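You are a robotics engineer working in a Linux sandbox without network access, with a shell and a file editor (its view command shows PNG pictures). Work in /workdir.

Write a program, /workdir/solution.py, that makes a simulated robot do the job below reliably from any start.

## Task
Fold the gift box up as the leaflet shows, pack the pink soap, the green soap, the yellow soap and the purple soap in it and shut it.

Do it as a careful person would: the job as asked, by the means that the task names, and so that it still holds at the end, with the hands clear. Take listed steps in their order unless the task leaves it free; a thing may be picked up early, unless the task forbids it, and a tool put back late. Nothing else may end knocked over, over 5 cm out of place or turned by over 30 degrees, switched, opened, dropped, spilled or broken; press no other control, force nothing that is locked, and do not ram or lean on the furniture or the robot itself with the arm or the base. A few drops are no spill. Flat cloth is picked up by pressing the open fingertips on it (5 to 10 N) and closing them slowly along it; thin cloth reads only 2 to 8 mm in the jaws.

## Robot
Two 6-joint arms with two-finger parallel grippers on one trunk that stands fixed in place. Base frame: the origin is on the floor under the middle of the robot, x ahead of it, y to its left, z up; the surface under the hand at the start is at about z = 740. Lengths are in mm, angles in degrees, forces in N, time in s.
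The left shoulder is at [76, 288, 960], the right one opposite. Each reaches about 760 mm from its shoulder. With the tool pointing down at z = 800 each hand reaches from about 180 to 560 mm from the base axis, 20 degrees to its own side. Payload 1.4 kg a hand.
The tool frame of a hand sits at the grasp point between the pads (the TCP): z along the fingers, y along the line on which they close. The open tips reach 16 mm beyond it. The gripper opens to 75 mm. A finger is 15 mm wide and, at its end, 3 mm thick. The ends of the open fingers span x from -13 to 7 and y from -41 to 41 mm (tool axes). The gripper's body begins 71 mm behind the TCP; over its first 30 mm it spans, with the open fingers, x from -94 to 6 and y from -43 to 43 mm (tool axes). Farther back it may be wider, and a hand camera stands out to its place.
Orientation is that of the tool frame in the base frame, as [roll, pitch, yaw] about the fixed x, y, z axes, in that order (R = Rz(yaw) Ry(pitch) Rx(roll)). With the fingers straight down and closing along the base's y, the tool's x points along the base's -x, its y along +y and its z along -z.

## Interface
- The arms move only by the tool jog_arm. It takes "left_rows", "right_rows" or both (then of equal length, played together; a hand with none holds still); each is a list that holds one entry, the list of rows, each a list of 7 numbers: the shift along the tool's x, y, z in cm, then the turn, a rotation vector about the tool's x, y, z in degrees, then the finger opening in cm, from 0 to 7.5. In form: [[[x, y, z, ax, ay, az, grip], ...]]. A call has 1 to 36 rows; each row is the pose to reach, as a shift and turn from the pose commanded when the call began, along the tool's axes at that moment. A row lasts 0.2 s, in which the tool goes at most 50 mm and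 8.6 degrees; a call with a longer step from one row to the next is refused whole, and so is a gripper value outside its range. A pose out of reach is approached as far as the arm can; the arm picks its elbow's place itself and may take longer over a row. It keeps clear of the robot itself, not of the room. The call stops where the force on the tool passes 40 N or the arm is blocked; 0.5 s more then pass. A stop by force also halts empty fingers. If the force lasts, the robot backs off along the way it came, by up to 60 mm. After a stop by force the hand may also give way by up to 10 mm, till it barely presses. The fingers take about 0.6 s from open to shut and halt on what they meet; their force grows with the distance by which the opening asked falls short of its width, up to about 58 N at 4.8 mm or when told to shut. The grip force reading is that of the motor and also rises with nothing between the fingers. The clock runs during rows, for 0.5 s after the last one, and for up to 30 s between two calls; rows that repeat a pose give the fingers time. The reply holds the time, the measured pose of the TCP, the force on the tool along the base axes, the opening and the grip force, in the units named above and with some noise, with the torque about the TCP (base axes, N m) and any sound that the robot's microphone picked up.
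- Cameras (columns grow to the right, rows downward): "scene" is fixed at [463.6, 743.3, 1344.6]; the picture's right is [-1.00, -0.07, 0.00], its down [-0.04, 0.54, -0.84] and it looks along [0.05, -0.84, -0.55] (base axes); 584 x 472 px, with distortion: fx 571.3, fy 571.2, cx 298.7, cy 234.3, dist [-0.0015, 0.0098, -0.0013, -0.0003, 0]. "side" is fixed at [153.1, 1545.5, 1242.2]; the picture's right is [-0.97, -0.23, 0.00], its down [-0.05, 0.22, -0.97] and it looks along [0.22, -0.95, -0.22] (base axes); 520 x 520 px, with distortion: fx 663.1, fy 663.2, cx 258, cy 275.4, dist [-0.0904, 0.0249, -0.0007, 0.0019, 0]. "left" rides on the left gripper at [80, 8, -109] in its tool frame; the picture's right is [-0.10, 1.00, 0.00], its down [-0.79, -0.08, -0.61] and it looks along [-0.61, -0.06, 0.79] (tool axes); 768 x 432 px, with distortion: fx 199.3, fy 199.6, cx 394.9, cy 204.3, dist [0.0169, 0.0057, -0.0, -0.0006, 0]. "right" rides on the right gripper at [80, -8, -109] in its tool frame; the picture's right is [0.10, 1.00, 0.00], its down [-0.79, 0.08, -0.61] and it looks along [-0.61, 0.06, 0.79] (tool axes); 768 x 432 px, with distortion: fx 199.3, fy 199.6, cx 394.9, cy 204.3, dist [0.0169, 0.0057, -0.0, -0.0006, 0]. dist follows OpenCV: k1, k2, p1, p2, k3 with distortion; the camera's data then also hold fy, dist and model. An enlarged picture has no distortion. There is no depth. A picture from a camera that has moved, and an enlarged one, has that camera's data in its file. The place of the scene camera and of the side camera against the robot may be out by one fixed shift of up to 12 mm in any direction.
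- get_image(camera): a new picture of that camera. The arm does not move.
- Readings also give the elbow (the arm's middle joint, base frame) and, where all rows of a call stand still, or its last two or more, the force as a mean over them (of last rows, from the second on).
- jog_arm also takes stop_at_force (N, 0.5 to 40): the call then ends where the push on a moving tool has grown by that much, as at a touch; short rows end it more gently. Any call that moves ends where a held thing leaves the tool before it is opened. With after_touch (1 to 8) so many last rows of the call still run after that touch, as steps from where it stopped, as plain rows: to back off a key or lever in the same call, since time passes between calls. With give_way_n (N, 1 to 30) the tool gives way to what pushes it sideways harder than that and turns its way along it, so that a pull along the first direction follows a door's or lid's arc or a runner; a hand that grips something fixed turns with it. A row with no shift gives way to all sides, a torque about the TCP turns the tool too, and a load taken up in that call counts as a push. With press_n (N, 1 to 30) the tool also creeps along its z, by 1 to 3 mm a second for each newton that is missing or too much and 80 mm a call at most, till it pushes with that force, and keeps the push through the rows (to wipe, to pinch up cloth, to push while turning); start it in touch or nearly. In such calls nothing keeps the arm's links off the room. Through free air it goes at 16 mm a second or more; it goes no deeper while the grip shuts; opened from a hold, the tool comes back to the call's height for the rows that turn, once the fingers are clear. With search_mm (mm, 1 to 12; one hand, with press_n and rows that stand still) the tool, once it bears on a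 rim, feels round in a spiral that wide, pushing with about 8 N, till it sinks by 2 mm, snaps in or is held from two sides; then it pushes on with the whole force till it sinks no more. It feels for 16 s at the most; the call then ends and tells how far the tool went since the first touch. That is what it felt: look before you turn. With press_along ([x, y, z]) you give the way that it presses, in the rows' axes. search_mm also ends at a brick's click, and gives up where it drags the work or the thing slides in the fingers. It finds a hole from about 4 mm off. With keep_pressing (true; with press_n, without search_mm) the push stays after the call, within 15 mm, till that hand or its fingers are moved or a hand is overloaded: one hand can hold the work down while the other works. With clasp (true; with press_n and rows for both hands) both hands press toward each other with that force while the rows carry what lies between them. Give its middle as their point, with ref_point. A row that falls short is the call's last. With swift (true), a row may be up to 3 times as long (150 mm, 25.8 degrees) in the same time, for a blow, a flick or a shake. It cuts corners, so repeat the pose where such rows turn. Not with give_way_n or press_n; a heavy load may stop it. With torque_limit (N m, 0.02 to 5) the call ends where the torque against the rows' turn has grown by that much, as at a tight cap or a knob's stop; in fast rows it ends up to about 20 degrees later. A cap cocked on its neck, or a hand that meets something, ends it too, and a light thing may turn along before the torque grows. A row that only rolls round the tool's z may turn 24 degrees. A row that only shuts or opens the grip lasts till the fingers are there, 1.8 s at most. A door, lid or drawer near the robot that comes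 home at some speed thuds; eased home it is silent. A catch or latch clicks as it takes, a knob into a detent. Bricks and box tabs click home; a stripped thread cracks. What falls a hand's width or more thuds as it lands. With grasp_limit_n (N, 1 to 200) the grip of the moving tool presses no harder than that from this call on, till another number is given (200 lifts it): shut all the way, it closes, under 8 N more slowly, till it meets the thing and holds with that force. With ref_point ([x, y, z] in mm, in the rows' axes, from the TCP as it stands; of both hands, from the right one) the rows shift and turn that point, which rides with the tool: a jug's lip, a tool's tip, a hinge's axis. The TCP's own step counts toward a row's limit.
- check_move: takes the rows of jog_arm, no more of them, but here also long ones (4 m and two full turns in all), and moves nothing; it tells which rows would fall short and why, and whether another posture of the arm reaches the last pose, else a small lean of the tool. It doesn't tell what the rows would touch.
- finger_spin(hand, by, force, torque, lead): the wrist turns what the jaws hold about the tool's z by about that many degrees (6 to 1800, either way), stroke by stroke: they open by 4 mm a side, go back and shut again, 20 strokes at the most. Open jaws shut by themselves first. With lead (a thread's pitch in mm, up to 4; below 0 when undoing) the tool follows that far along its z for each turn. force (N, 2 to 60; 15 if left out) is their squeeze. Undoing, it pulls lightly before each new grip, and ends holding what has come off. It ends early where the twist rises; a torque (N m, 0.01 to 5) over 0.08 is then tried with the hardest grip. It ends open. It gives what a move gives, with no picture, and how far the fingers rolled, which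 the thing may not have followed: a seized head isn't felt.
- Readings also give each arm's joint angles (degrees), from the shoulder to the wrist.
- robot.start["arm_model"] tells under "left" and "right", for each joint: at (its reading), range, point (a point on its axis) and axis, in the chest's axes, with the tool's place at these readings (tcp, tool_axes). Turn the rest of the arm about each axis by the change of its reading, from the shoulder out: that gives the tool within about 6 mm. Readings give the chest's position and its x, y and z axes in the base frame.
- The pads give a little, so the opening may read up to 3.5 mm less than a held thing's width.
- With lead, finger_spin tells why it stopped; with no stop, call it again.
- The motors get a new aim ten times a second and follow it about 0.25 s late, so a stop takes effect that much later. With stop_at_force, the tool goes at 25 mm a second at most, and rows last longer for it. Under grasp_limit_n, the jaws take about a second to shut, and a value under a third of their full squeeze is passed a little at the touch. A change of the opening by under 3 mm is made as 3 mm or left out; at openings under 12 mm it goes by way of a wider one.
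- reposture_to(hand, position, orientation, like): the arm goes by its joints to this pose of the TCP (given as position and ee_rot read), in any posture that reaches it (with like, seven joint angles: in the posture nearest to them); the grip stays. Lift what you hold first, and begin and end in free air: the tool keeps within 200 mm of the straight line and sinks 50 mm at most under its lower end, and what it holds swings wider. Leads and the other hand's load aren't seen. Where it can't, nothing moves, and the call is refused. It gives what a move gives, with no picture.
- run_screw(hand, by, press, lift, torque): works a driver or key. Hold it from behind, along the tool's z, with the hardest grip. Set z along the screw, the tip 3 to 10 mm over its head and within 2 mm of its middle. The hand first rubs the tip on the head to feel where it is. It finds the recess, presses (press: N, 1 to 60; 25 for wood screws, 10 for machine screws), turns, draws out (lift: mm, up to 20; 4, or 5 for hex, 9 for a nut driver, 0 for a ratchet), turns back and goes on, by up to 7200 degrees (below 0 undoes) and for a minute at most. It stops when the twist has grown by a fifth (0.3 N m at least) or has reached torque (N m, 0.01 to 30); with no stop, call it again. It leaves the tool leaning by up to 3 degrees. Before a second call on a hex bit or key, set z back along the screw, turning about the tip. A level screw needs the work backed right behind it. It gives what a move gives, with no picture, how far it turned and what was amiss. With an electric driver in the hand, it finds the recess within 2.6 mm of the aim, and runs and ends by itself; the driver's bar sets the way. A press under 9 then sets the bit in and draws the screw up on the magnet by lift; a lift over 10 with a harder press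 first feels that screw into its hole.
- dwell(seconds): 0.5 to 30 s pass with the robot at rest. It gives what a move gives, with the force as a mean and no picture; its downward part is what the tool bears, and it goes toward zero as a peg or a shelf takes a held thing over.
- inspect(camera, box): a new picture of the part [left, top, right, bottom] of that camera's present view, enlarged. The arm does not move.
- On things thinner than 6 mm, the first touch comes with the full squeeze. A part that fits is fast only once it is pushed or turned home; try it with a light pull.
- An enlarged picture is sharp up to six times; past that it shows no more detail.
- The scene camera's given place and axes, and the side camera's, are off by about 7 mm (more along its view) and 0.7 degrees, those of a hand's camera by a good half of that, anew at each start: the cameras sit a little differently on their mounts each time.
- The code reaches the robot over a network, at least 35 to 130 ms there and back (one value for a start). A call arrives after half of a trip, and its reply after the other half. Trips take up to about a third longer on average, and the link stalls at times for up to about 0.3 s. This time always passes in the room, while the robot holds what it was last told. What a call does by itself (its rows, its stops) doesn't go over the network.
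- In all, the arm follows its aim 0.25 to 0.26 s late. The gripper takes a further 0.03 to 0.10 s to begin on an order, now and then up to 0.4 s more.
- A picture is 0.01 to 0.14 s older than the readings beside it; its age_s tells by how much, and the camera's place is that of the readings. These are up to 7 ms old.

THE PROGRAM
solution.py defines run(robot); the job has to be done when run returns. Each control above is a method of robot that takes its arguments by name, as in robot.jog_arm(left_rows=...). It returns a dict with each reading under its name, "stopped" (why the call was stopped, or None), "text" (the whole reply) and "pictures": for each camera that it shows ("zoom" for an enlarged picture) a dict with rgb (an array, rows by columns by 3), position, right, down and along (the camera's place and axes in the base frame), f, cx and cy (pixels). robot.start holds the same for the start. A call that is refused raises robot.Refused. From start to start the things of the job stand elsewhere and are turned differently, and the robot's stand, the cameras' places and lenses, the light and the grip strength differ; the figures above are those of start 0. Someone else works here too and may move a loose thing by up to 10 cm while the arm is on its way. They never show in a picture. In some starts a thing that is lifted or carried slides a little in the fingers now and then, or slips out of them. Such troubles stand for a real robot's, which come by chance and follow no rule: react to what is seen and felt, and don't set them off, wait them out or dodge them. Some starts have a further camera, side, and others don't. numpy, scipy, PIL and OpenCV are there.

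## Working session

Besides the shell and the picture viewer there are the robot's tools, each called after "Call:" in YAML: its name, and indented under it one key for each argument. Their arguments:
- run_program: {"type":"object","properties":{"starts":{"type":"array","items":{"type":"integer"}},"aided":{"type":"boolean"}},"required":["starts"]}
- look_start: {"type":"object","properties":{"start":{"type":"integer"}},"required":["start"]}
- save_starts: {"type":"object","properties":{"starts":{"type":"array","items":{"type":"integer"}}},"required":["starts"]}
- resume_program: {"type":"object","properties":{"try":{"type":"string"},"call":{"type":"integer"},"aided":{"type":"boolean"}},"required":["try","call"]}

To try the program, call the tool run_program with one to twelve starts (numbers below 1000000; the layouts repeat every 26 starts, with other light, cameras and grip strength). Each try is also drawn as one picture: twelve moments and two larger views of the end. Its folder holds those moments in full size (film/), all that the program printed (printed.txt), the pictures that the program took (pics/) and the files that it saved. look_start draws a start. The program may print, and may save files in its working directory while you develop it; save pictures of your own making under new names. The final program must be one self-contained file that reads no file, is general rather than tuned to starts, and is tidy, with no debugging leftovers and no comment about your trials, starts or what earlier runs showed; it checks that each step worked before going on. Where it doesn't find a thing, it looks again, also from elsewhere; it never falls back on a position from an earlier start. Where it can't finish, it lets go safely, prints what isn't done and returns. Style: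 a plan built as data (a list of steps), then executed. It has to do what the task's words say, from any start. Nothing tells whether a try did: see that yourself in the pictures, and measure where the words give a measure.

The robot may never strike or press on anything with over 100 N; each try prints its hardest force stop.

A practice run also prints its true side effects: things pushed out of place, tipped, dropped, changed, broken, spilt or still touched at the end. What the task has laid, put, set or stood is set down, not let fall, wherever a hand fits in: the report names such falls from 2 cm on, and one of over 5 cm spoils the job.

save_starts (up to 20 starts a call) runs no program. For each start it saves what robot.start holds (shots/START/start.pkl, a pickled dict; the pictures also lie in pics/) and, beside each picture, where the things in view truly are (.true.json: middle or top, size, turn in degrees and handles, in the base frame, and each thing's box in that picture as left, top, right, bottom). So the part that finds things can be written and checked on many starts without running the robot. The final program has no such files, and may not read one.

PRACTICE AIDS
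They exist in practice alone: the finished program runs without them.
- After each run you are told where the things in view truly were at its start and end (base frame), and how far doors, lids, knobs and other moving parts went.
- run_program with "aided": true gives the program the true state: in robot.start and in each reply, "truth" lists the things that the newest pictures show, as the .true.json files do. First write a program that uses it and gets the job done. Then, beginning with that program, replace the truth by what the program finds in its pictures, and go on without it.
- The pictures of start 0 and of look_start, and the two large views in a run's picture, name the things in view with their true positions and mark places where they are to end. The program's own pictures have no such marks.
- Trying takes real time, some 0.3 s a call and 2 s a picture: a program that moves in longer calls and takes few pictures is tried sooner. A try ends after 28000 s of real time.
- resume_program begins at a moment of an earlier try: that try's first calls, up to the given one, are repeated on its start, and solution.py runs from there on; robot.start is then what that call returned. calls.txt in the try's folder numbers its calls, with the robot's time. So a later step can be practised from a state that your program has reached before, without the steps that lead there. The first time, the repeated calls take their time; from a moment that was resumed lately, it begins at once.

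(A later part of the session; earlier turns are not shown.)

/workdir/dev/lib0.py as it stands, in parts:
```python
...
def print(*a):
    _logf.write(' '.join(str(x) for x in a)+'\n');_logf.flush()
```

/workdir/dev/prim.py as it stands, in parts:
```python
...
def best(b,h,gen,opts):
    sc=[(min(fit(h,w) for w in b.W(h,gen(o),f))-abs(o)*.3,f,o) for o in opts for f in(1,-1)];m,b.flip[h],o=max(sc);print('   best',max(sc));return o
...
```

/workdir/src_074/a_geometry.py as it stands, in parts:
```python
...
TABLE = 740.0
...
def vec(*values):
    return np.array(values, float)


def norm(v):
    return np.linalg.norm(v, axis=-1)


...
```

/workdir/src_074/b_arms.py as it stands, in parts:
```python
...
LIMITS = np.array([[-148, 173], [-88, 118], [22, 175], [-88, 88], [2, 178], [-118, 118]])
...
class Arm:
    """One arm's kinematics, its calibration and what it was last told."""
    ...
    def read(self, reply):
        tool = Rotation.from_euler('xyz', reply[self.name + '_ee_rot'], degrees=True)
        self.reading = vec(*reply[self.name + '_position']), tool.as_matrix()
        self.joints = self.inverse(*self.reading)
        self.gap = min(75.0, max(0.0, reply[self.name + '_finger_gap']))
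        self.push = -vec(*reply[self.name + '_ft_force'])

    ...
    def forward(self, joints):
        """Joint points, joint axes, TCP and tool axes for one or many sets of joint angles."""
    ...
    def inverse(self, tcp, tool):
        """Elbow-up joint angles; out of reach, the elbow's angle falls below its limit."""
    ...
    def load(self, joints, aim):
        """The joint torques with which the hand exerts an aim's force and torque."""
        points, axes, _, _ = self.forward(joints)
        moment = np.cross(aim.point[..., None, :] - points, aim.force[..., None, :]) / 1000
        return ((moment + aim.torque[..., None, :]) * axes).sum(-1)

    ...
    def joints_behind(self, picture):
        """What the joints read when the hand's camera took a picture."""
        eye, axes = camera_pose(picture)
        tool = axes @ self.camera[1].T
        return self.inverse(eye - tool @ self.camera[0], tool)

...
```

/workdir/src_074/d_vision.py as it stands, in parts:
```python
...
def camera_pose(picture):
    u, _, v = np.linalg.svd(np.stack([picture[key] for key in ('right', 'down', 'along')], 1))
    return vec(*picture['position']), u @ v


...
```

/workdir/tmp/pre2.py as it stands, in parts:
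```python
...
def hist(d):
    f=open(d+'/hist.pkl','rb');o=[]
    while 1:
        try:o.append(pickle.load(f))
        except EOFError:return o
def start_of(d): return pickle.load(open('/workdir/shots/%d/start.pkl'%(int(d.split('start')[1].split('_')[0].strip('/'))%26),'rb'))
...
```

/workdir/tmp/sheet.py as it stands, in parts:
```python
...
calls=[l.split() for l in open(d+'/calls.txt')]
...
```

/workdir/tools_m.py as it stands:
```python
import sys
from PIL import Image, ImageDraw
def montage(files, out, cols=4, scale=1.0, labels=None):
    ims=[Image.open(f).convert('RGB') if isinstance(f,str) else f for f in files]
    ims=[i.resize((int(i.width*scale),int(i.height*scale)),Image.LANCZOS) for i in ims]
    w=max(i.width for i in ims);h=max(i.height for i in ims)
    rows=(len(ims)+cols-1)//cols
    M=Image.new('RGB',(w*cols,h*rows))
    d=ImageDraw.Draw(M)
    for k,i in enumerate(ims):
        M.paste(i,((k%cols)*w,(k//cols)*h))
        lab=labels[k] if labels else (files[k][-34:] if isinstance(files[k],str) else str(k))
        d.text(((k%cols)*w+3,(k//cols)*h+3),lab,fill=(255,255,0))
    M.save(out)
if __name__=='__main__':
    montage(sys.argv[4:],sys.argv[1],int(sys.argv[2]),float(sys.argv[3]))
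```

View /workdir/tmp/ends.png

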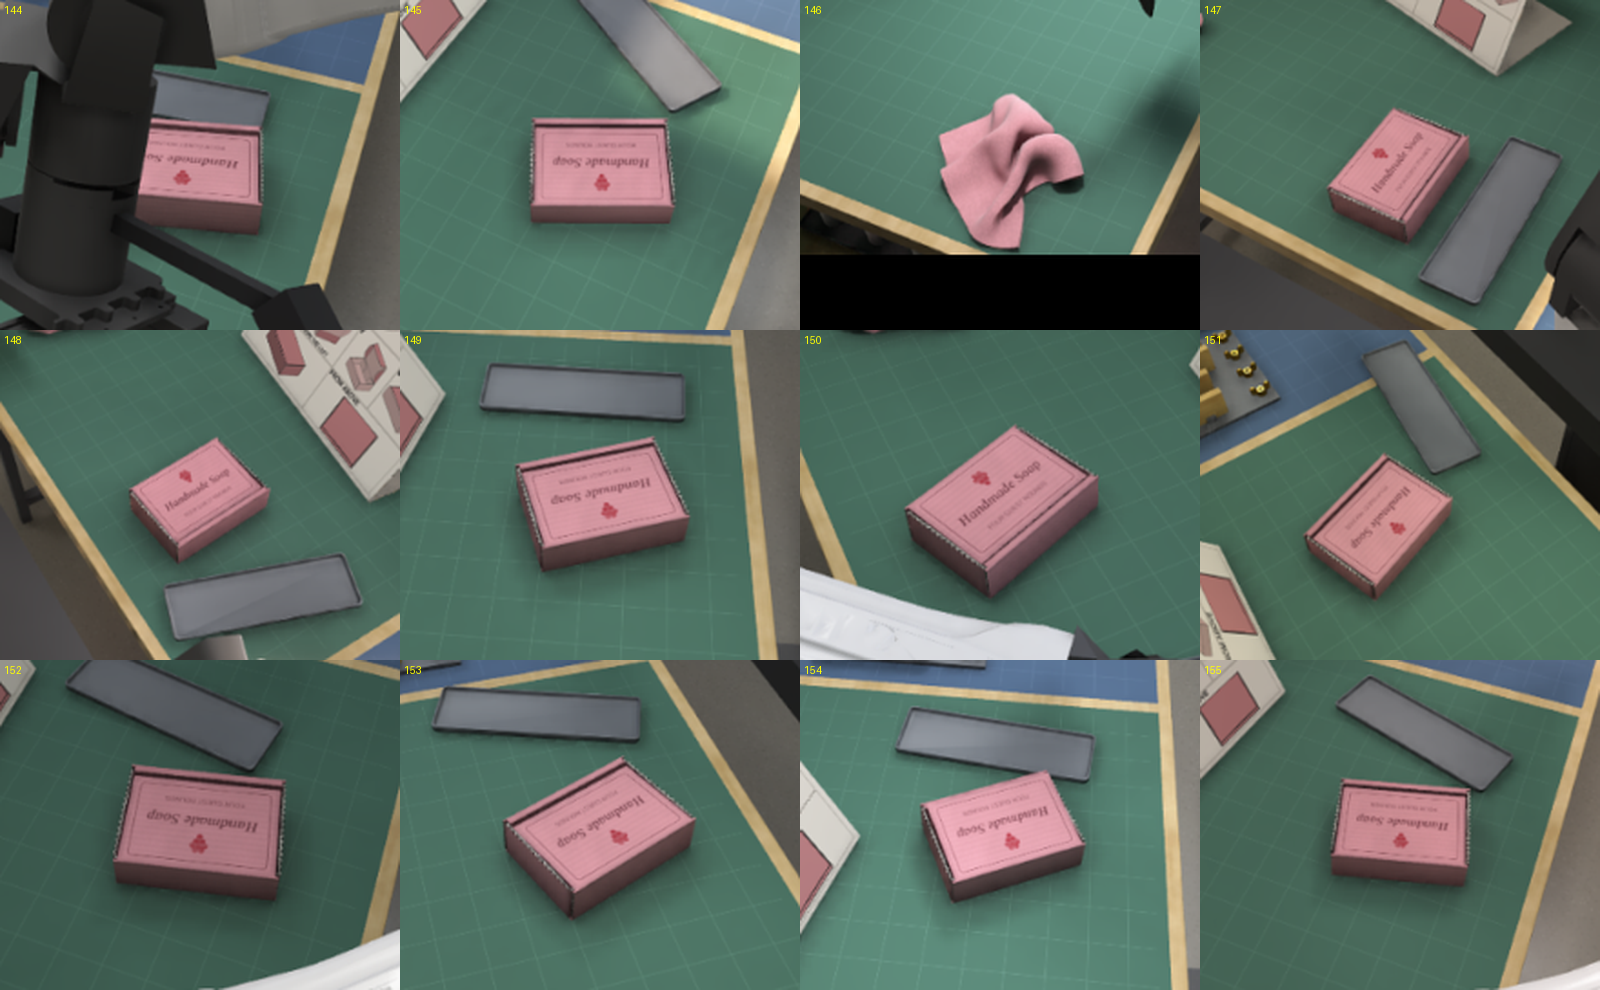

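View /workdir/runs/074_start146/film.png

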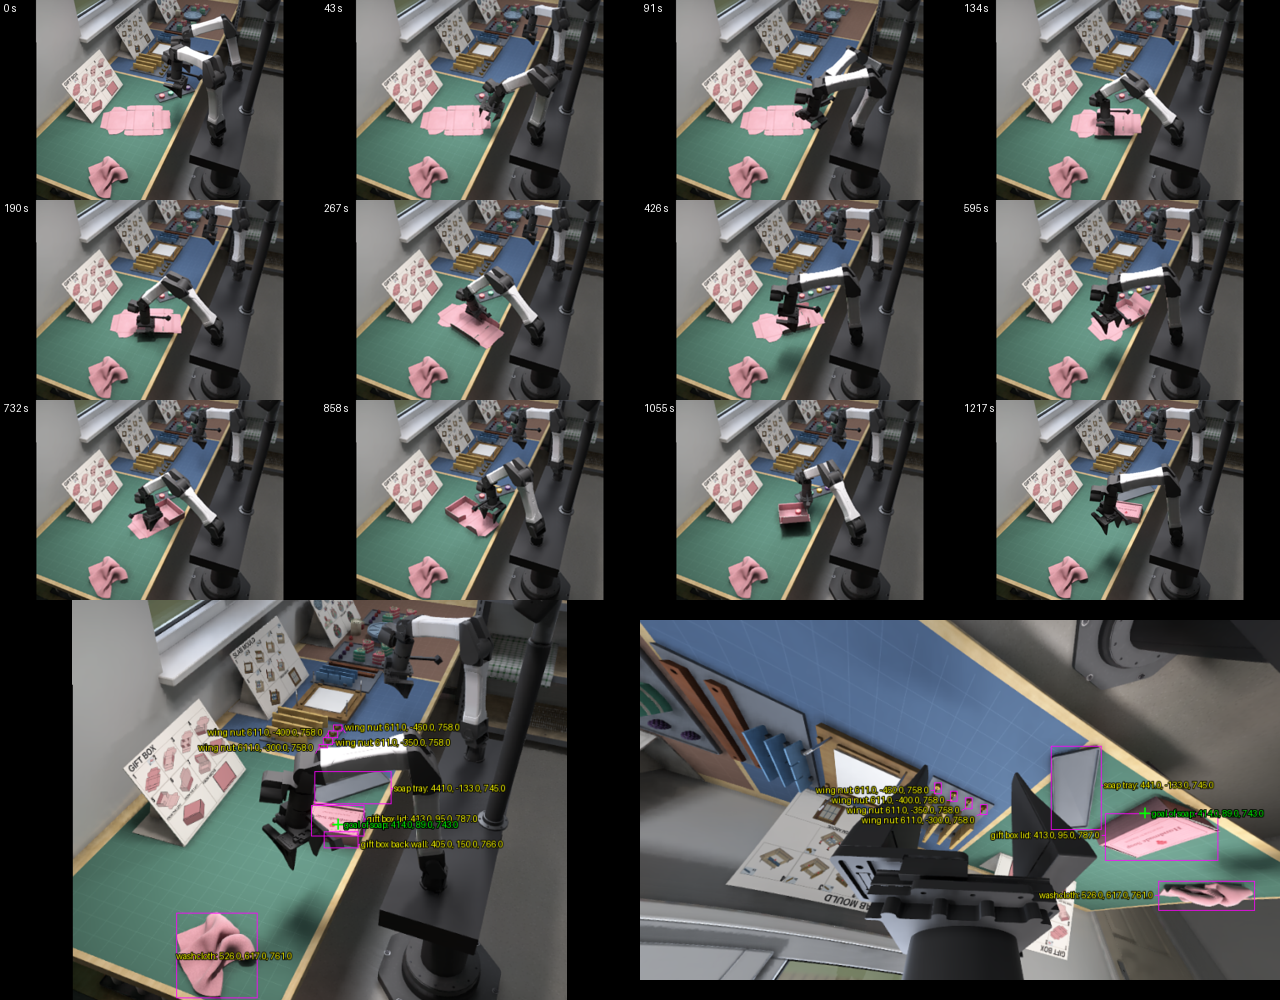

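```bash
cd /workdir; cat tmp/sheet.py; ls runs/074_start154/pics | wc -l; ls runs/074_start154/pics | sed -n '1,6p'; python3 - <<'E'
L=[l.split() for l in open('/workdir/runs/074_start154/calls.txt')]
s='';p=0
for l in L:
    t=float(l[1]);k=l[3][0]
    if k=='i':
        if not s.endswith('i'): s+='\n%4.0f '%t if False else ' |%.0f '%t
        s+='i'
    else: s+=' %s%.0f'%(k,t-p)
    p=t
print(s)
E
```

```text
# contact sheet of the pictures of a run: sheet.py dir t0 t1 [camera]
import sys,json,glob
import numpy as np
from PIL import Image,ImageDraw
d,t0,t1=sys.argv[1],float(sys.argv[2]),float(sys.argv[3]); cams=sys.argv[4] if len(sys.argv)>4 else 'slr'
calls=[l.split() for l in open(d+'/calls.txt')]
ins=[(int(c[0]),float(c[1])) for c in calls if c[3]=='inspect']
files=sorted(glob.glob(d+'/pics/*_zoom.png'),key=lambda f:int(f.split('/')[-1].split('_')[0]))
print(len(ins),len(files))
out=[]
for (n,t),f in zip(ins,files):
    if t0<=t<=t1:
        j=json.load(open(f[:-3]+'json'))
        p=j['position']
        cam='s' if p[2]>1250 else 'h'
        if cam=='s' and 's' in cams or cam=='h' and ('l' in cams or 'r' in cams):
            out.append((n,t,f))
W,H=(320,240) if len(out)<=30 else (256,192)
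cols=5 if len(out)<=30 else 6
im=Image.new('RGB',(W*cols,H*((len(out)+cols-1)//cols)))
for k,(n,t,f) in enumerate(out):
    a=Image.open(f).convert('RGB');a.thumbnail((W,H));dr=ImageDraw.Draw(a);dr.text((2,2),f'{n} {t:.0f}s {f[-12:-9]}',fill=(255,255,0))
    im.paste(a,(W*(k%cols),H*(k//cols)))
im.save('/workdir/tmp/o.png');print(len(out))
742
000_left.json
000_left.png
000_right.json
000_right.png
000_scene.json
000_scene.png
 |0 iii j6 j4 j5 |15 i j3 |18 i j3 |22 i j3 |25 i j2 |27 i j3 |30 i j5 |35 i j3 |39 i j2 |41 i j4 |46 i j3 |49 i j3 |53 i j7 j5 |65 i j3 |69 i j3 |72 i j3 |75 i j2 |77 i j4 |81 i j5 |86 i j2 |89 i j4 |93 i j3 |96 i j3 |100 i j3 |103 i j7 |120 iiii j7 |128 iii j1 j2 j3 j1 j1 j1 |137 iii j3 |141 iii j1 j2 j2 j4 d4 j2 j2 |157 iii j2 |160 iii j1 j1 j1 j1 j2 j2 j3 j2 d4 j3 j2 |181 iii j2 |184 iii j1 j1 j2 j2 j3 j2 d4 j3 j2 |204 iii j2 |206 iii j1 j1 j3 j3 d4 j3 j2 |223 iii j10 |233 iii j1 j1 j2 j1 j8 j1 j1 j2 j1 |251 iii j4 |255 iii j1 j2 j2 j4 d4 j2 j2 |272 iii j2 |274 iii j1 j1 j1 j1 j2 j2 j3 d4 j2 j2 |294 iii j2 |296 iii j1 j1 j2 j2 j3 j1 d4 j3 j2 |316 iii j2 |318 iii j1 j3 j4 d4 j3 j2 |334 iii j4 j6 j3 |348 ii j1 j1 j1 j1 j1 j2 j2 j2 j3 d4 j3 j3 j2 j2 j1 j1 j1 j3 j6 |389 iii j4 j5 |398 iii j1 j1 j1 j1 j1 j2 j2 j2 j3 d4 j4 j3 j2 j2 j1 j1 j1 j4 j5 |440 iii j8 |449 iii j1 j1 j2 j2 j1 j7 j1 j1 j1 |466 iii j5 j4 j6 |481 iii j1 j1 j1 j2 j2 j2 j3 d4 j3 j3 j2 j2 j1 j1 j1 j6 j4 |521 iii j5 j4 |530 iii j1 j1 j1 j2 j2 j2 j4 d4 j3 j3 j2 j2 j2 j1 j1 j4 j5 |570 iii j4 j4 |579 iii j1 j1 j1 j1 j1 j1 j1 j1 j2 j2 j1 j1 j2 j2 j4 d3 j3 j1 j2 j1 j4 j5 |621 iii j6 j4 |632 iii j1 j1 j1 j1 j1 j2 j2 j1 j1 j5 j3 j1 j2 j1 j2 j1 j1 j1 j2 j1 j2 j1 j2 j1 j5 j4 |678 iii j5 |683 iii j1 j2 d2 j1 j1 j1 |692 iii j6 j6 |704 iii j1 j1 j2 j2 j1 j4 j1 j1 j1 |719 iii j6 j5 |730 iii j1 j2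 j2 j3 d4 j2 j2 |746 iii j2 |748 iii j1 j1 j2 j2 j3 j2 d4 j2 j2 |767 iii j2 |770 iii j1 j3 j2 j3 j1 d4 j2 j2 |788 iii j2 |790 iii j1 j1 j3 j3 d4 j3 j2 |806 iii j3 |810 iii j1 j2 j2 j4 d4 j2 j2 |826 iii j2 |829 iii j1 j2 j2 j3 j2 d4 j2 j2 |847 iii j2 |850 iii j1 j1 j1 j3 j4 d4 j3 j2 |867 iii j6 |874 iii j1 j2 j2 j3 d4 j2 j2 |889 iii j2 |892 iii j1 j1 j1 j2 j2 j3 j1 d4 j3 j2 |912 iii j2 |915 iii j1 j1 j1 j1 j2 j2 j3 j1 d4 j2 j2 |936 iiiiiiiiiiiiiiiiiiiiiiiiiiii j7 j6 |954 iii j1 j2 j2 j1 j2 j1 j1 j1 |966 iii j4 j4 j4 |979 iii j1 j1 j1 j1 j2 j2 j1 j3 j2 j6 d4 j4 j1 j1 j1 j4 j5 |1020 iiiii j5 |1026 iiiiii j2 j1 j1 j1 j5 |1038 iiiiiii j5 |1044 iiiiii j3 |1048 iii j2 j1 j1 j1 j1 j3 j2 j6 |1064 iii j1 j1 j1 j1 j2 j2 j1 j2 |1076 iiiiiiii j8 |1085 iii j2 j1 j1 j3 j2 j7 |1101 iii j1 j2 j1 j1 j2 |1109 iiiiiii j8 |1118 iii j1 j1 j3 j2 j8 |1134 iii j1 j1 j1 j1 j2 j1 j8 j1 j1 j2 j1 j2 j1 j1 j1 j4 |1165 iiiiiiiii j4 |1171 iii j2 j1 j1 j3 j2 j7 |1188 iii j1 j1 j7 j1 j2 j1 j2 j1 j1 j1 j4 |1210 iiiiiiiii j4 |1216 iii j2 j1 j1 j3 j2 j7 |1232 iii j1 j1 j1 j7 j2 j2 j1 j2 j1 j1 j1 j4 |1256 iiiiiiiii j4 |1262 iii j2 j1 j1 j3 j2 j7 |1278 iii j1 j2 j1 j1 j2 |1286 iiiiiiiii j8 j1 |1298 iii j2 j1 j3 j2 j7 |1313 iii j1 j1 j2 j2 j1 j2 |1322 iiiiii j5 j5 j6 |1340 iii j1 j1 j1 j1 j1 j2 j7 j3 j2 j1 j1 j1 j1 j2 j2 j1 j1 j1 j1 j1 j1 j6 j4 |1384 iii
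```

```bash
cd /workdir; python3 tmp/sheet.py runs/074_start154 1108 1212
```

```text
367 367
37
```

View /workdir/tmp/o.png

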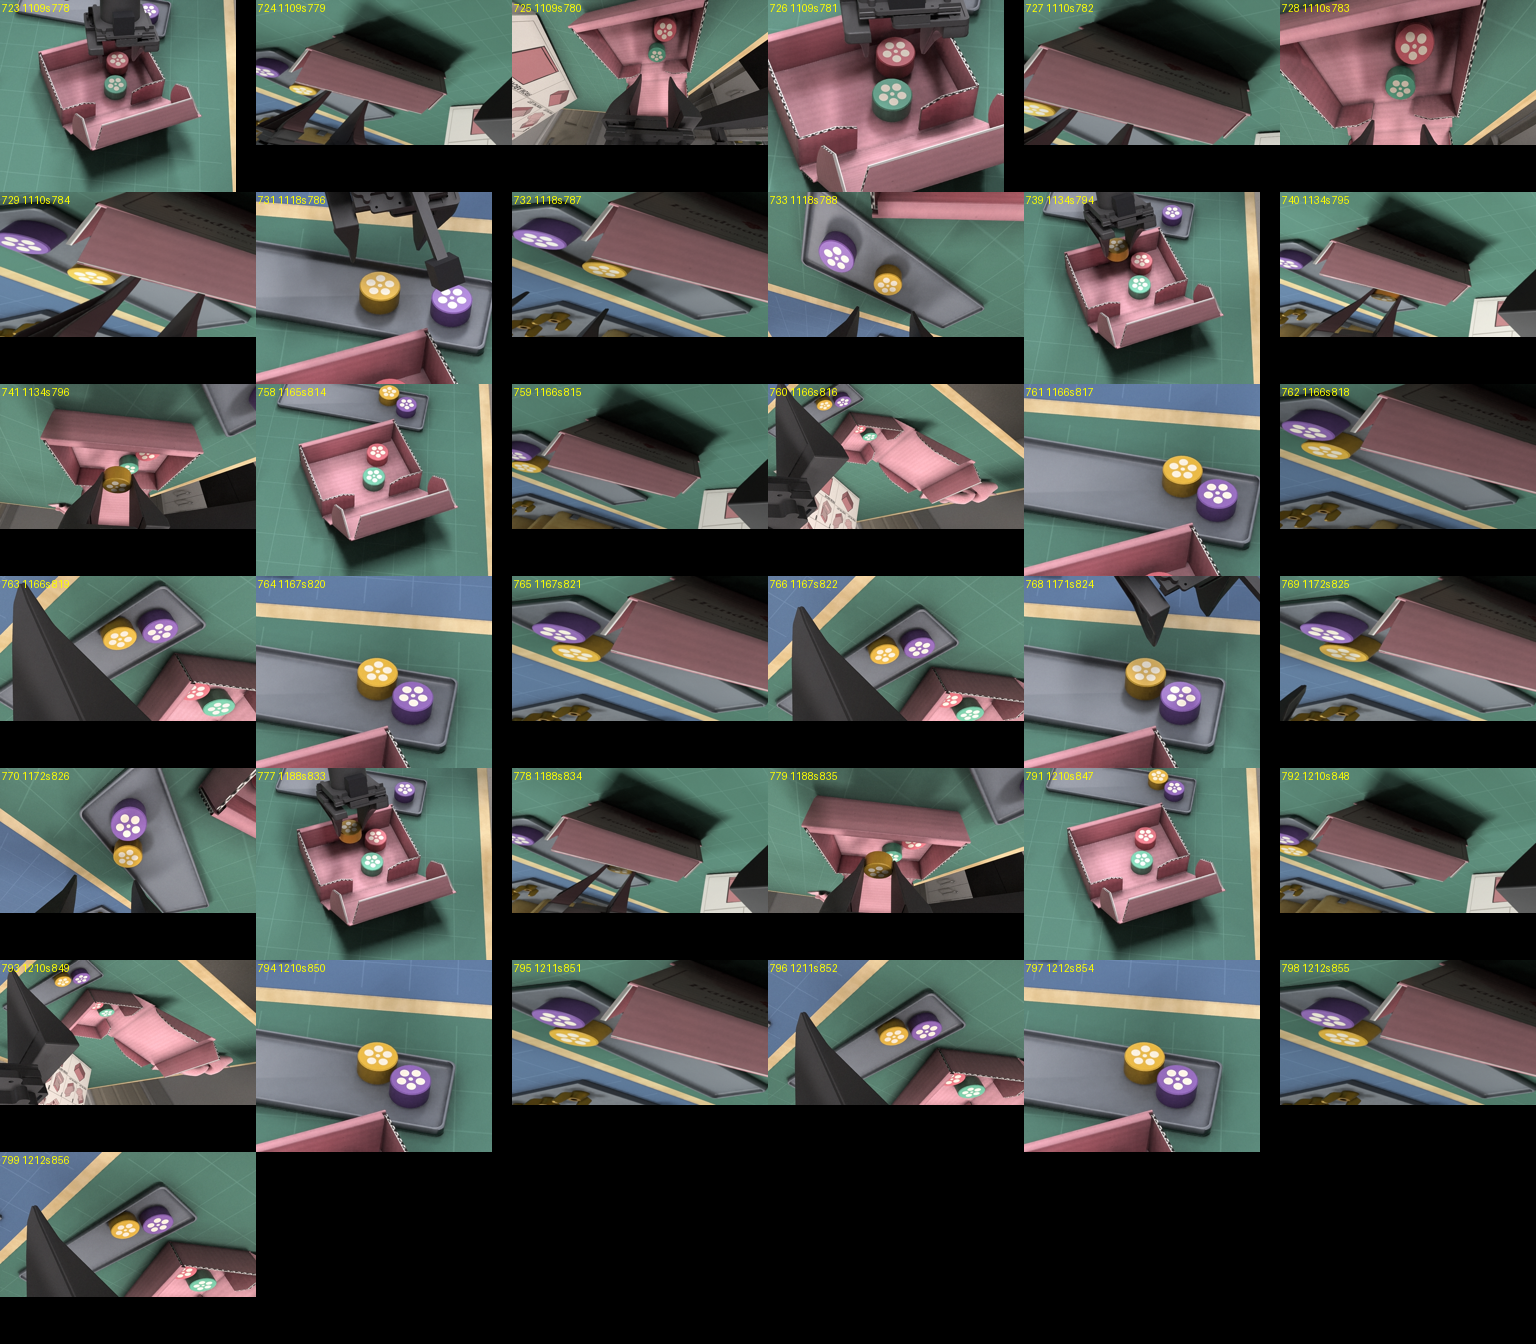

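```bash
cd /workdir; cat tmp/pre2.py | cut -c1-200; cat > tmp/post.py <<'E'
"""post.py run start t0 t1: joints of each arm behind each hand picture, and how friction shows as force"""
exec(open('/workdir/tmp/pre2.py').read())
d=f'/workdir/runs/{sys.argv[1]}_start{sys.argv[2]}';t0,t1=map(float,sys.argv[3:5])
st=pickle.load(open(f'/workdir/shots/{int(sys.argv[2])%26}/start.pkl','rb'))
arms=[Arm(n,st) for n in('left','right')]
calls=[l.split() for l in open(d+'/calls.txt')];ins=[(int(c[0]),float(c[1])) for c in calls if c[3]=='inspect']
files=sorted(glob.glob(d+'/pics/*_zoom.json'),key=lambda f:int(f.split('/')[-1].split('_')[0]))
def gain(a,q):
    p,ax,tcp,tool=a.forward(q);J=np.c_[np.cross(ax,tcp-p)/1000,ax]
    return np.linalg.inv(J)[:3]
prev=None;k=0;last=None
for (n,t),f in zip(ins,files):
    j=json.load(open(f));eye=vec(*j['position'])
    if eye[2]>1250 or not t0<=t<=t1: continue
    pic={**j};best=None
    for a in arms:
        eye_,axes=camera_pose(pic);q=a.joints_behind(pic)
        m=np.minimum(q-LIMITS[:,0],LIMITS[:,1]-q).min()
        tcp=a.forward(q)[2]
        c=(m>-3)*1000-norm(tcp-a.base)
        if best is None or c>best[0]: best=c,a,q,tcp,m
    _,a,q,tcp,m=best
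    if a.name[0] not in sys.argv[5]: continue
    s='%s tcp %s q %s margin %.0f gain %s'%(a.name[0],tcp.round(),q.round(),m,norm(gain(a,q).T).round(1))
    if s!=last: print(n,t,s)
    last=s
E
python3 tmp/post.py 074 154 1040 1330 r
```

```text
import glob,pickle,json,time,sys
class _D:
    def __getattr__(s,n): return lambda *a,**k:None
dev=_D()
for f in sorted(glob.glob('/workdir/src/[a-y]_*.py')): exec(compile(open(f).read(),f,'exec'))
np.set_printoptions(suppress=True,precision=1,linewidth=200)
sys.path.insert(0,'/workdir')
from tools_m import montage
from PIL import Image
def overlay(view,box,k=1):
    im=(255*(np.clip(view.rgb,0,255)/255)**.8).astype(np.uint8);im[view.clear<.5]=im[view.clear<.5]//2+np.array([0,0,70],np.uint8)
    im=cv2.resize(im,None,fx=k,fy=k)
    f=view.edges(box.panels(),EVERY_EDGE,1.6,3) if box is not None else None
    if f:
        for u,c in zip(view.pixels(f[1]),f[-1]): cv2.circle(im,tuple(np.round((u+.5)*k-.5).astype(int)),1,(0,255,0) if c>.55 else (255,0,0),-1)
    return Image.fromarray(im)
def truebox(truth):
    TN={'lid flap':'flap','right lid wing':'right wing','left lid wing':'left wing'}
    A={TN.get(t['name'][9:],t['name'][9:]):t['now'] for t in truth if 'now' in t and t['name'].startswith('gift')}
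    P=[vec(*t['centre'][:2],t['yaw']) for t in truth if t['name']=='gift box']
    return Box(P[0] if P else None,A)
def loadview(d,n):
    v=pickle.load(open(f'{d}/v{n:03d}.pkl','rb'));pic={**v['pic'],'rgb':cv2.imdecode(v['pic']['rgb'],1)}
    w=View(pic,v['eye'],v['axes'],v['balls'],v['slack']);w.meta=v;w.raw=pic['rgb'];return w
def hist(d):
    f=open(d+'/hist.pkl','rb');o=[]
    while 1:
        try:o.append(pickle.load(f))
        except EOFError:return o
def start_of(d): return pickle.load(open('/workdir/shots/%d/start.pkl'%(int(d.split('start')[1].split('_')[0].strip('/'))%26),'rb'))
TRUE={0:(457,23,77),1:(432,251,0),2:(391,85,-64),3:(444,163,23),4:(421,198,48),5:(440,179,-9),6:(402,166,21),7:(490,179,-90),8:(437,77,-89),9:(417,64,5),10:(470,127,79),11:(577,180,41),12:(432,240,-13
670 1044.4 r tcp [ 622. -154.  865.] q [ 16.  66.  31.  61. 107.  58.] margin 9 gain [ 1.9 12.9 26.1 13.5  0.7  1.8]
673 1044.9 r tcp [ 624. -154.  867.] q [ 16.  66.  30.  61. 107.  58.] margin 8 gain [ 1.9 13.2 26.7 13.8  0.7  1.8]
677 1048.1 r tcp [ 634. -155.  867.] q [15. 65. 33. 53. 98. 27.] margin 11 gain [ 1.8 11.6 23.4 12.2  0.9  1.6]
688 1064.8 r tcp [453. -10. 833.] q [ 34.  48.  70.  54.  69. -77.] margin 34 gain [2.1 4.6 8.3 4.9 0.3 2.2]
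699 1075.9 r tcp [457. -10. 849.] q [ 34.  47.  68.  56.  69. -77.] margin 32 gain [2.1 4.7 8.6 5.  0.3 2.2]
708 1085.5 r tcp [ 549. -144.  841.] q [ 20.  51.  62.  56. 111.  83.] margin 32 gain [2.  5.1 9.5 5.4 0.4 2.2]
717 1101.3 r tcp [456.  38. 833.] q [ 38.  53.  61.  50.  71. -57.] margin 38 gain [2.  5.1 9.6 5.4 0.5 2. ]
725 1109.2 r tcp [456.  39. 850.] q [ 38.  52.  58.  54.  71. -57.] margin 34 gain [ 2.   5.4 10.2  5.7  0.5  2. ]
733 1118.5 r tcp [ 479. -136.  833.] q [ 24.  40.  83.  53. 110.  97.] margin 21 gain [2.3 4.  6.8 4.4 0.2 2.5]
741 1134.4 r tcp [506.  12. 829.] q [ 30.  68.  33.  71.  61. -81.] margin 11 gain [ 1.9 11.7 23.7 12.4  0.3  2.1]
760 1165.7 r tcp [ 362. -458. 1005.] q [-21.  12.  86.  71.  94. -42.] margin 17 gain [3.  4.  6.6 4.2 0.6 2.9]
770 1171.7 r tcp [ 420. -163.  837.] q [ 23.  27. 103.  43. 109.  75.] margin 43 gain [2.7 3.8 5.5 4.1 0.3 2.8]
779 1187.9 r tcp [510.  13. 826.] q [ 31.  70.  31.  71.  61. -81.] margin 9 gain [ 1.9 12.7 25.7 13.4  0.3  2.1]
793 1210.2 r tcp [ 371. -458.  996.] q [-22.  10.  90.  65.  90. -42.] margin 23 gain [3.  3.9 6.2 4.1 0.8 2.9]
799 1211.8 r tcp [ 371. -458.  997.] q [-22.  10.  90.  65.  90. -42.] margin 23 gain [3.  3.9 6.2 4.1 0.8 2.9]
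803 1216.3 r tcp [ 439. -158.  844.] q [ 23.  26. 104.  38. 109.  75.] margin 43 gain [2.6 3.8 5.5 4.1 0.6 2.7]
812 1232.5 r tcp [505.  11. 822.] q [ 31.  69.  33.  71.  61. -81.] margin 11 gain [ 1.9 11.5 23.2 12.1  0.2  2.1]
827 1256.4 r tcp [ 371. -459.  999.] q [-22.   9.  90.  65.  90. -42.] margin 23 gain [3.  3.9 6.3 4.1 0.8 2.9]
837 1262.5 r tcp [ 438. -156.  846.] q [ 23.  26. 103.  38. 110.  75.] margin 43 gain [2.6 3.8 5.5 4.1 0.6 2.7]
846 1278.6 r tcp [504.   8. 820.] q [ 30.  69.  34.  70.  61. -81.] margin 12 gain [ 1.9 10.9 21.9 11.5  0.2  2.2]
854 1286.6 r tcp [527.  24. 845.] q [ 30.  69.  29.  69.  61. -81.] margin 7 gain [ 1.9 14.5 29.4 15.3  0.4  2.1]
857 1287.2 r tcp [517.  18. 829.] q [ 30.  69.  32.  69.  61. -81.] margin 10 gain [ 1.9 12.3 24.8 13.   0.3  2.1]
860 1288.2 r tcp [515.  17. 828.] q [ 30.  69.  32.  69.  61. -81.] margin 10 gain [ 1.9 11.9 23.9 12.5  0.3  2.1]
865 1298.1 r tcp [ 410. -126.  834.] q [ 29.  28. 102.  47. 110. 103.] margin 15 gain [2.7 3.8 5.6 4.1 0.1 2.9]
873 1313.3 r tcp [508.  66. 827.] q [ 36.  65.  42.  49.  68. -42.] margin 20 gain [ 1.9  7.9 15.7  8.4  0.7  1.8]
882 1322.4 r tcp [511.  62. 856.] q [ 35.  61.  43.  50.  68. -42.] margin 21 gain [ 1.9  7.8 15.4  8.2  0.8  1.8]
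```

```bash
cd /workdir; cat > tmp/fr.py <<'E'
exec(open('/workdir/tmp/pre2.py').read())
rows=[]
for d in sorted(sum([glob.glob(f'/workdir/runs/{r}_*') for r in ('067','068','069','070','073')],[])):
    try: H=hist(d)
    except: continue
    prev=None;R=[]
    for h in H:
        for k,n in enumerate(('left','right')):
            a=h['arms'][k]
            moved=prev is None or norm(prev['arms'][k]['command'][0]-a['command'][0])>0.01
            if moved and not a['aim']['force'].any() and a['aim']['point'][2]>TABLE+56:
                R.append((a['joints'][2],norm(vec(*h['r'][n+'_ft_force'])),k))
        if h['r'].get('stopped') and 'held' not in h['r']['stopped']: print(d[-12:],h['r']['clock'],h['r']['stopped'][:90],[round(a['joints'][2]) for a in h['arms']])
        prev=h
    R=np.array(R);rows.append(R)
R=np.vstack(rows)
for lo,hi in zip([15,26,29,32,35,38,42,46,50,60,80],[26,29,32,35,38,42,46,50,60,80,180]):
    f=R[(R[:,0]>=lo)&(R[:,0]<hi),1]
    if len(f): print(lo,hi,len(f),np.percentile(f,[50,90,99,100]).round())
E
python3 tmp/fr.py
```

```text
/069_start64 263.0 stopped in row 4 (left hand): the force on the tool passed its limit at 40 N (the readings [122, 92]
/070_start83 1545.9 stopped in row 6 (left hand): the force on the tool passed its limit at 44 N (the readings [101, 127]
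/070_start91 1044.8 stopped in row 23 (right hand): the force on the tool passed its limit at 40 N (the readin [118, 129]
/070_start91 1228.5 stopped in row 2 (right hand): the force on the tool passed its limit at 40 N (the reading [117, 27]
073_start106 647.2 stopped in row 3 (left hand): the force on the tool passed its limit at 40 N (the readings [108, 45]
15 26 18 [ 4.  7.  9. 10.]
26 29 13 [ 7.  9. 14. 14.]
29 32 27 [ 5.  9. 11. 11.]
32 35 51 [ 4. 10. 11. 12.]
35 38 82 [ 3. 10. 12. 12.]
38 42 99 [ 4. 11. 12. 12.]
42 46 128 [ 3.  9. 11. 12.]
46 50 209 [ 3.  9. 11. 13.]
50 60 535 [ 3.  8. 11. 12.]
60 80 1208 [ 2.  6.  9. 11.]
80 180 4282 [2. 4. 7. 9.]
```

```bash
cd /workdir; awk '$1>=1205 && $1<=1245' runs/070_start91/log.txt | cut -c1-420; python3 - <<'E'
exec(open('/workdir/tmp/pre2.py').read())
for h in hist('/workdir/runs/070_start91'):
    if 1220<h['r']['clock']<1240:
        a=h['arms'][1];r=h['r'];print(r['clock'],'q',a['joints'].round(),'aim',a['aim']['point'].round(),'act',a['actual']['point'].round(),'F',r['right_ft_force'],'T',r['right_wrist_torque'],'elb',r['right_elbow'],'| L',h['arms'][0]['joints'].round(),r['left_ft_force'])
E
```

```text
1218   look [241, 242] 662 0.81 [131] [417.7 108.1 161.1] back=46 lid=-1 err [-1.3 -2.9 -0.9] top:90 inner:89 fe+:90
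1221 MARK 8 front=88 top=86 inner=97 back=46 flap=61 s+=88 s-=89 fe+=82 fe-=83 be+=95 be-=90 w+=90 w-=92
1221 == pack the pink soap [417.7 108.1 161.1] real 2050
1221     spotted pi [ 696. -174.]
1226     spotted pi [ 704. -168.]
1228     TEXT stopped in row 2 (right hand): the force on the tool passed its limit at 40 N (the readings are from after the stop); the commanded pose is now the measured one
1228 SETBACK the arm stopped (stopped in row 2 (right hand): the force on the tool passed its limit at 40 N (the readings are from after the stop); the commanded pose is now the measured one)
1236   look [246, 247] 653 0.82 [] [418.1 107.6 161.1]  err [-0.9 -3.4 -0.9] inner:89 fe+:90
1236     spotted pi [ 697. -173.]
1236 == pack the pink soap [418.1 107.6 161.1] real 2073
1236     spotted pi [ 697. -173.]
1242     spotted pi [ 700. -168.]
1220.8 q [-21.   9.  92.  66.  91. -46.] aim [ 353. -452.  986.] act [ 356. -452.  988.] F [0.1, 0.1, -1.1] T [0.03, -0.01, -0.03] elb [119.1, -322.1, 1221.1] | L [-39. -13. 117.  68.  91.  49.] [0.6, 0.4, 1.2]
1225.9 q [ 15.  74.  29.  39. 105.  18.] aim [ 696. -174.  815.] act [ 690. -174.  801.] F [-6.9, -2.7, -0.9] T [0.03, 0.01, 0.01] elb [324.0, -228.0, 1033.0] | L [-39. -13. 117.  68.  91.  49.] [0.9, -0.2, 0.7]
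1227.6 q [ 16.  81.  23.  37. 105.  18.] aim [ 704. -168.  774.] act [ 701. -169.  766.] F [-24.9, -6.9, 4.1] T [0.19, 0.08, 0.14] elb [330.1, -224.8, 1003.2] | L [-39. -13. 117.  68.  91.  49.] [1.5, -0.1, 0.8]
1228.5 q [ 15.  81.  27.  36. 105.  18.] aim [ 704. -168.  774.] act [ 689. -172.  746.] F [10.0, 3.2, -1.3] T [-0.02, 0.11, -0.01] elb [330.1, -225.0, 1002.0] | L [-39. -13. 117.  68.  91.  49.] [-0.2, -1.0, -0.5]
1229.4 q [ 16.  80.  26.  36. 105.  18.] aim [ 689. -172.  746.] act [ 693. -171.  756.] F [-10.6, -3.2, 2.2] T [0.05, -0.07, -0.02] elb [329.9, -224.9, 1006.0] | L [-39. -13. 117.  68.  91.  49.] [0.5, -0.4, 1.2]
1230.6 q [ 16.  80.  26.  37. 105.  18.] aim [ 693. -171.  756.] act [ 693. -170.  761.] F [-3.9, 0.1, 0.1] T [0.02, -0.08, 0.06] elb [329.1, -224.9, 1007.0] | L [-39. -13. 117.  68.  91.  49.] [-0.1, -0.2, 0.5]
1231.7 q [ 17.  64.  48.  31. 106.  19.] aim [ 663. -165.  796.] act [ 663. -166.  802.] F [9.8, 2.2, 0.3] T [-0.04, 0.1, 0.09] elb [305.8, -225.1, 1076.0] | L [-39. -13. 117.  68.  91.  49.] [0.1, -0.6, 0.5]
1235.9 q [-21.   8.  93.  66.  91. -47.] aim [ 353. -452.  986.] act [ 352. -451.  988.] F [1.4, -0.8, 0.8] T [0.0, 0.01, -0.02] elb [114.0, -321.1, 1220.8] | L [-39. -13. 117.  68.  91.  49.] [1.2, 0.1, 0.1]
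```

```bash
cd /workdir; cat > tmp/fr2.py <<'E'
exec(open('/workdir/tmp/pre2.py').read())
rows=[];big=[]
for d in sorted(sum([glob.glob(f'/workdir/runs/{r}_*') for r in ('067','068','069','070','073')],[])):
    try: H=hist(d)
    except: continue
    st=start_of(d);arms=[Arm(n,st) for n in('left','right')];prev=None
    for h in H:
        for k,n in enumerate(('left','right')):
            a=h['arms'][k]
            moved=prev is None or norm(prev['arms'][k]['command'][0]-a['command'][0])>0.01
            if moved and h['r']['clock']>130 and not a['aim']['force'].any() and a['aim']['point'][2]>TABLE+56:
                qc=arms[k].inverse(*a['command']);e=norm(a['aim']['point']-a['actual']['point'])
                rows.append((qc[2],e,*abs(qc-a['joints'])))
                if qc[2]<36 and e>9: big.append((d[-12:],h['r']['clock'],n[0],qc.round(),(a['joints']-qc).round(1),round(e),h['r'][n+'_ft_force']))
        prev=h
R=np.array(rows)
for lo,hi in zip([15,26,29,32,35,38,42,46,50,60,80],[26,29,32,35,38,42,46,50,60,80,180]):
    f=R[(R[:,0]>=lo)&(R[:,0]<hi)]
    if len(f): print(lo,hi,len(f),'miss',np.percentile(f[:,1],[50,90,100]).round(),'joint p90',np.percentile(f[:,2:],90,axis=0))
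for b in big[:25]: print(*b)
E
python3 tmp/fr2.py
```

```text
15 26 20 miss [ 4. 19. 26.] joint p90 [0.3 2.1 3.8 2.1 0.5 0.3]
26 29 10 miss [ 4.  9. 15.] joint p90 [0.3 1.5 2.8 1.7 0.2 0.5]
29 32 21 miss [2. 5. 7.] joint p90 [0.2 1.7 3.  1.8 0.3 0.3]
32 35 41 miss [  4.  23. 331.] joint p90 [0.3 1.4 2.8 2.  0.4 0.4]
35 38 54 miss [ 3.  5. 10.] joint p90 [0.3 1.6 2.6 1.5 0.4 0.3]
38 42 81 miss [ 3.  6. 95.] joint p90 [0.2 1.1 2.  1.2 0.4 0.4]
42 46 106 miss [ 3.  7. 91.] joint p90 [0.3 0.8 1.8 1.1 0.4 0.4]
46 50 168 miss [  3.   6. 149.] joint p90 [0.3 0.8 1.2 0.7 0.4 0.4]
50 60 473 miss [  3.   5. 141.] joint p90 [0.3 0.9 1.2 0.9 0.4 0.4]
60 80 1048 miss [  2.   4. 137.] joint p90 [0.3 0.8 1.  0.8 0.4 0.4]
80 180 3517 miss [  2.   4. 104.] joint p90 [0.4 0.7 0.8 0.7 0.5 0.6]
/068_start36 683.9 r [ 43.  70.  22.  89.  91. -39.] [-0.1 -0.6  2.1 -8.9 -0.1 -0.2] 26 [-6.7, -6.7, -2.3]
/068_start44 245.2 r [ 26.  61.  32.  86. 111. 102.] [-0.1 -0.4  0.9 -5.3 -0.2  0. ] 20 [-9.2, -6.5, -2.9]
/068_start44 375.8 r [ 27.  60.  33.  85. 112. 101.] [ 0.2  0.3 -1.  -4.6  0.  -0.2] 23 [-8.3, -5.9, -4.3]
/068_start44 428.1 r [ 41.  65.  33.  82. 111. 106.] [ 0.   0.7  0.4 -0.9  0.  -0.4] 9 [-4.2, -3.9, -1.7]
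/069_start64 383.2 l [ 5. 70. 33. 72. 78. 87.] [-1.1  0.1 -6.2 -3.3  0.4 -0.5] 49 [-14.0, 1.7, -0.5]
/069_start64 385.5 l [ 5. 71. 32. 73. 78. 87.] [-1.2  2.9 -1.6 -3.9  0.4 -0.3] 28 [10.9, 0.6, -1.5]
/069_start64 386.5 l [ 5. 70. 33. 73. 78. 87.] [-0.2 -2.1 -1.1  0.   0.4 -0.3] 25 [5.1, -0.6, 0.6]
/069_start64 387.8 l [ 5. 71. 33. 72. 78. 87.] [-0.1 -0.1  1.3 -0.6  0.3  0.1] 10 [4.2, -0.1, -1.1]
/069_start64 388.9 l [ 5. 70. 32. 73. 78. 87.] [-0.  -0.2 -1.1 -1.   0.3 -0. ] 14 [-11.4, -0.1, -1.2]
/070_start59 1273.2 r [52. 69. 34. 53. 85. -7.] [-25.6 -44.6  71.4   1.4  20.7  90.7] 331 [0.7, -0.1, -0.6]
/070_start75 506.1 r [ 64.  71.  21.  85.  91. -18.] [-0.   0.6 -0.2 -0.   0.   0.2] 18 [2.3, 3.5, -0.1]
/070_start83 1279.3 r [ 53.  72.  21.  69.  76. -33.] [ 0.3 -1.2  1.1 -1.5  0.5  0. ] 19 [0.5, 0.7, -1.2]
/070_start89 267.8 r [41. 65. 26. 89. 87. 55.] [ 0.1 -0.  -0.  -0.3 -0.  -0.2] 13 [1.3, 1.6, -0.1]
/070_start91 1225.9 r [ 15.  73.  28.  38. 105.  18.] [ 0.1  0.8  0.3  0.9 -0.2 -0.1] 15 [-6.9, -2.7, -0.9]
/070_start91 1331.4 r [ 13.  72.  26.  58. 103.  28.] [-0.4  0.8 -3.8  1.4 -0.5 -0.1] 12 [-5.5, -1.6, 0.6]
073_start111 992.3 r [45. 74. 21. 84. 89. 81.] [ 0.   2.3 -2.4  1.9  0.1  0.4] 13 [3.0, 2.7, 0.0]
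073_start111 1253.5 r [  47.   70.   23.   89.   74. -106.] [ 0.1 -1.1  0.5 -0.6  0.2  0.2] 20 [1.8, 3.0, -0.3]
```

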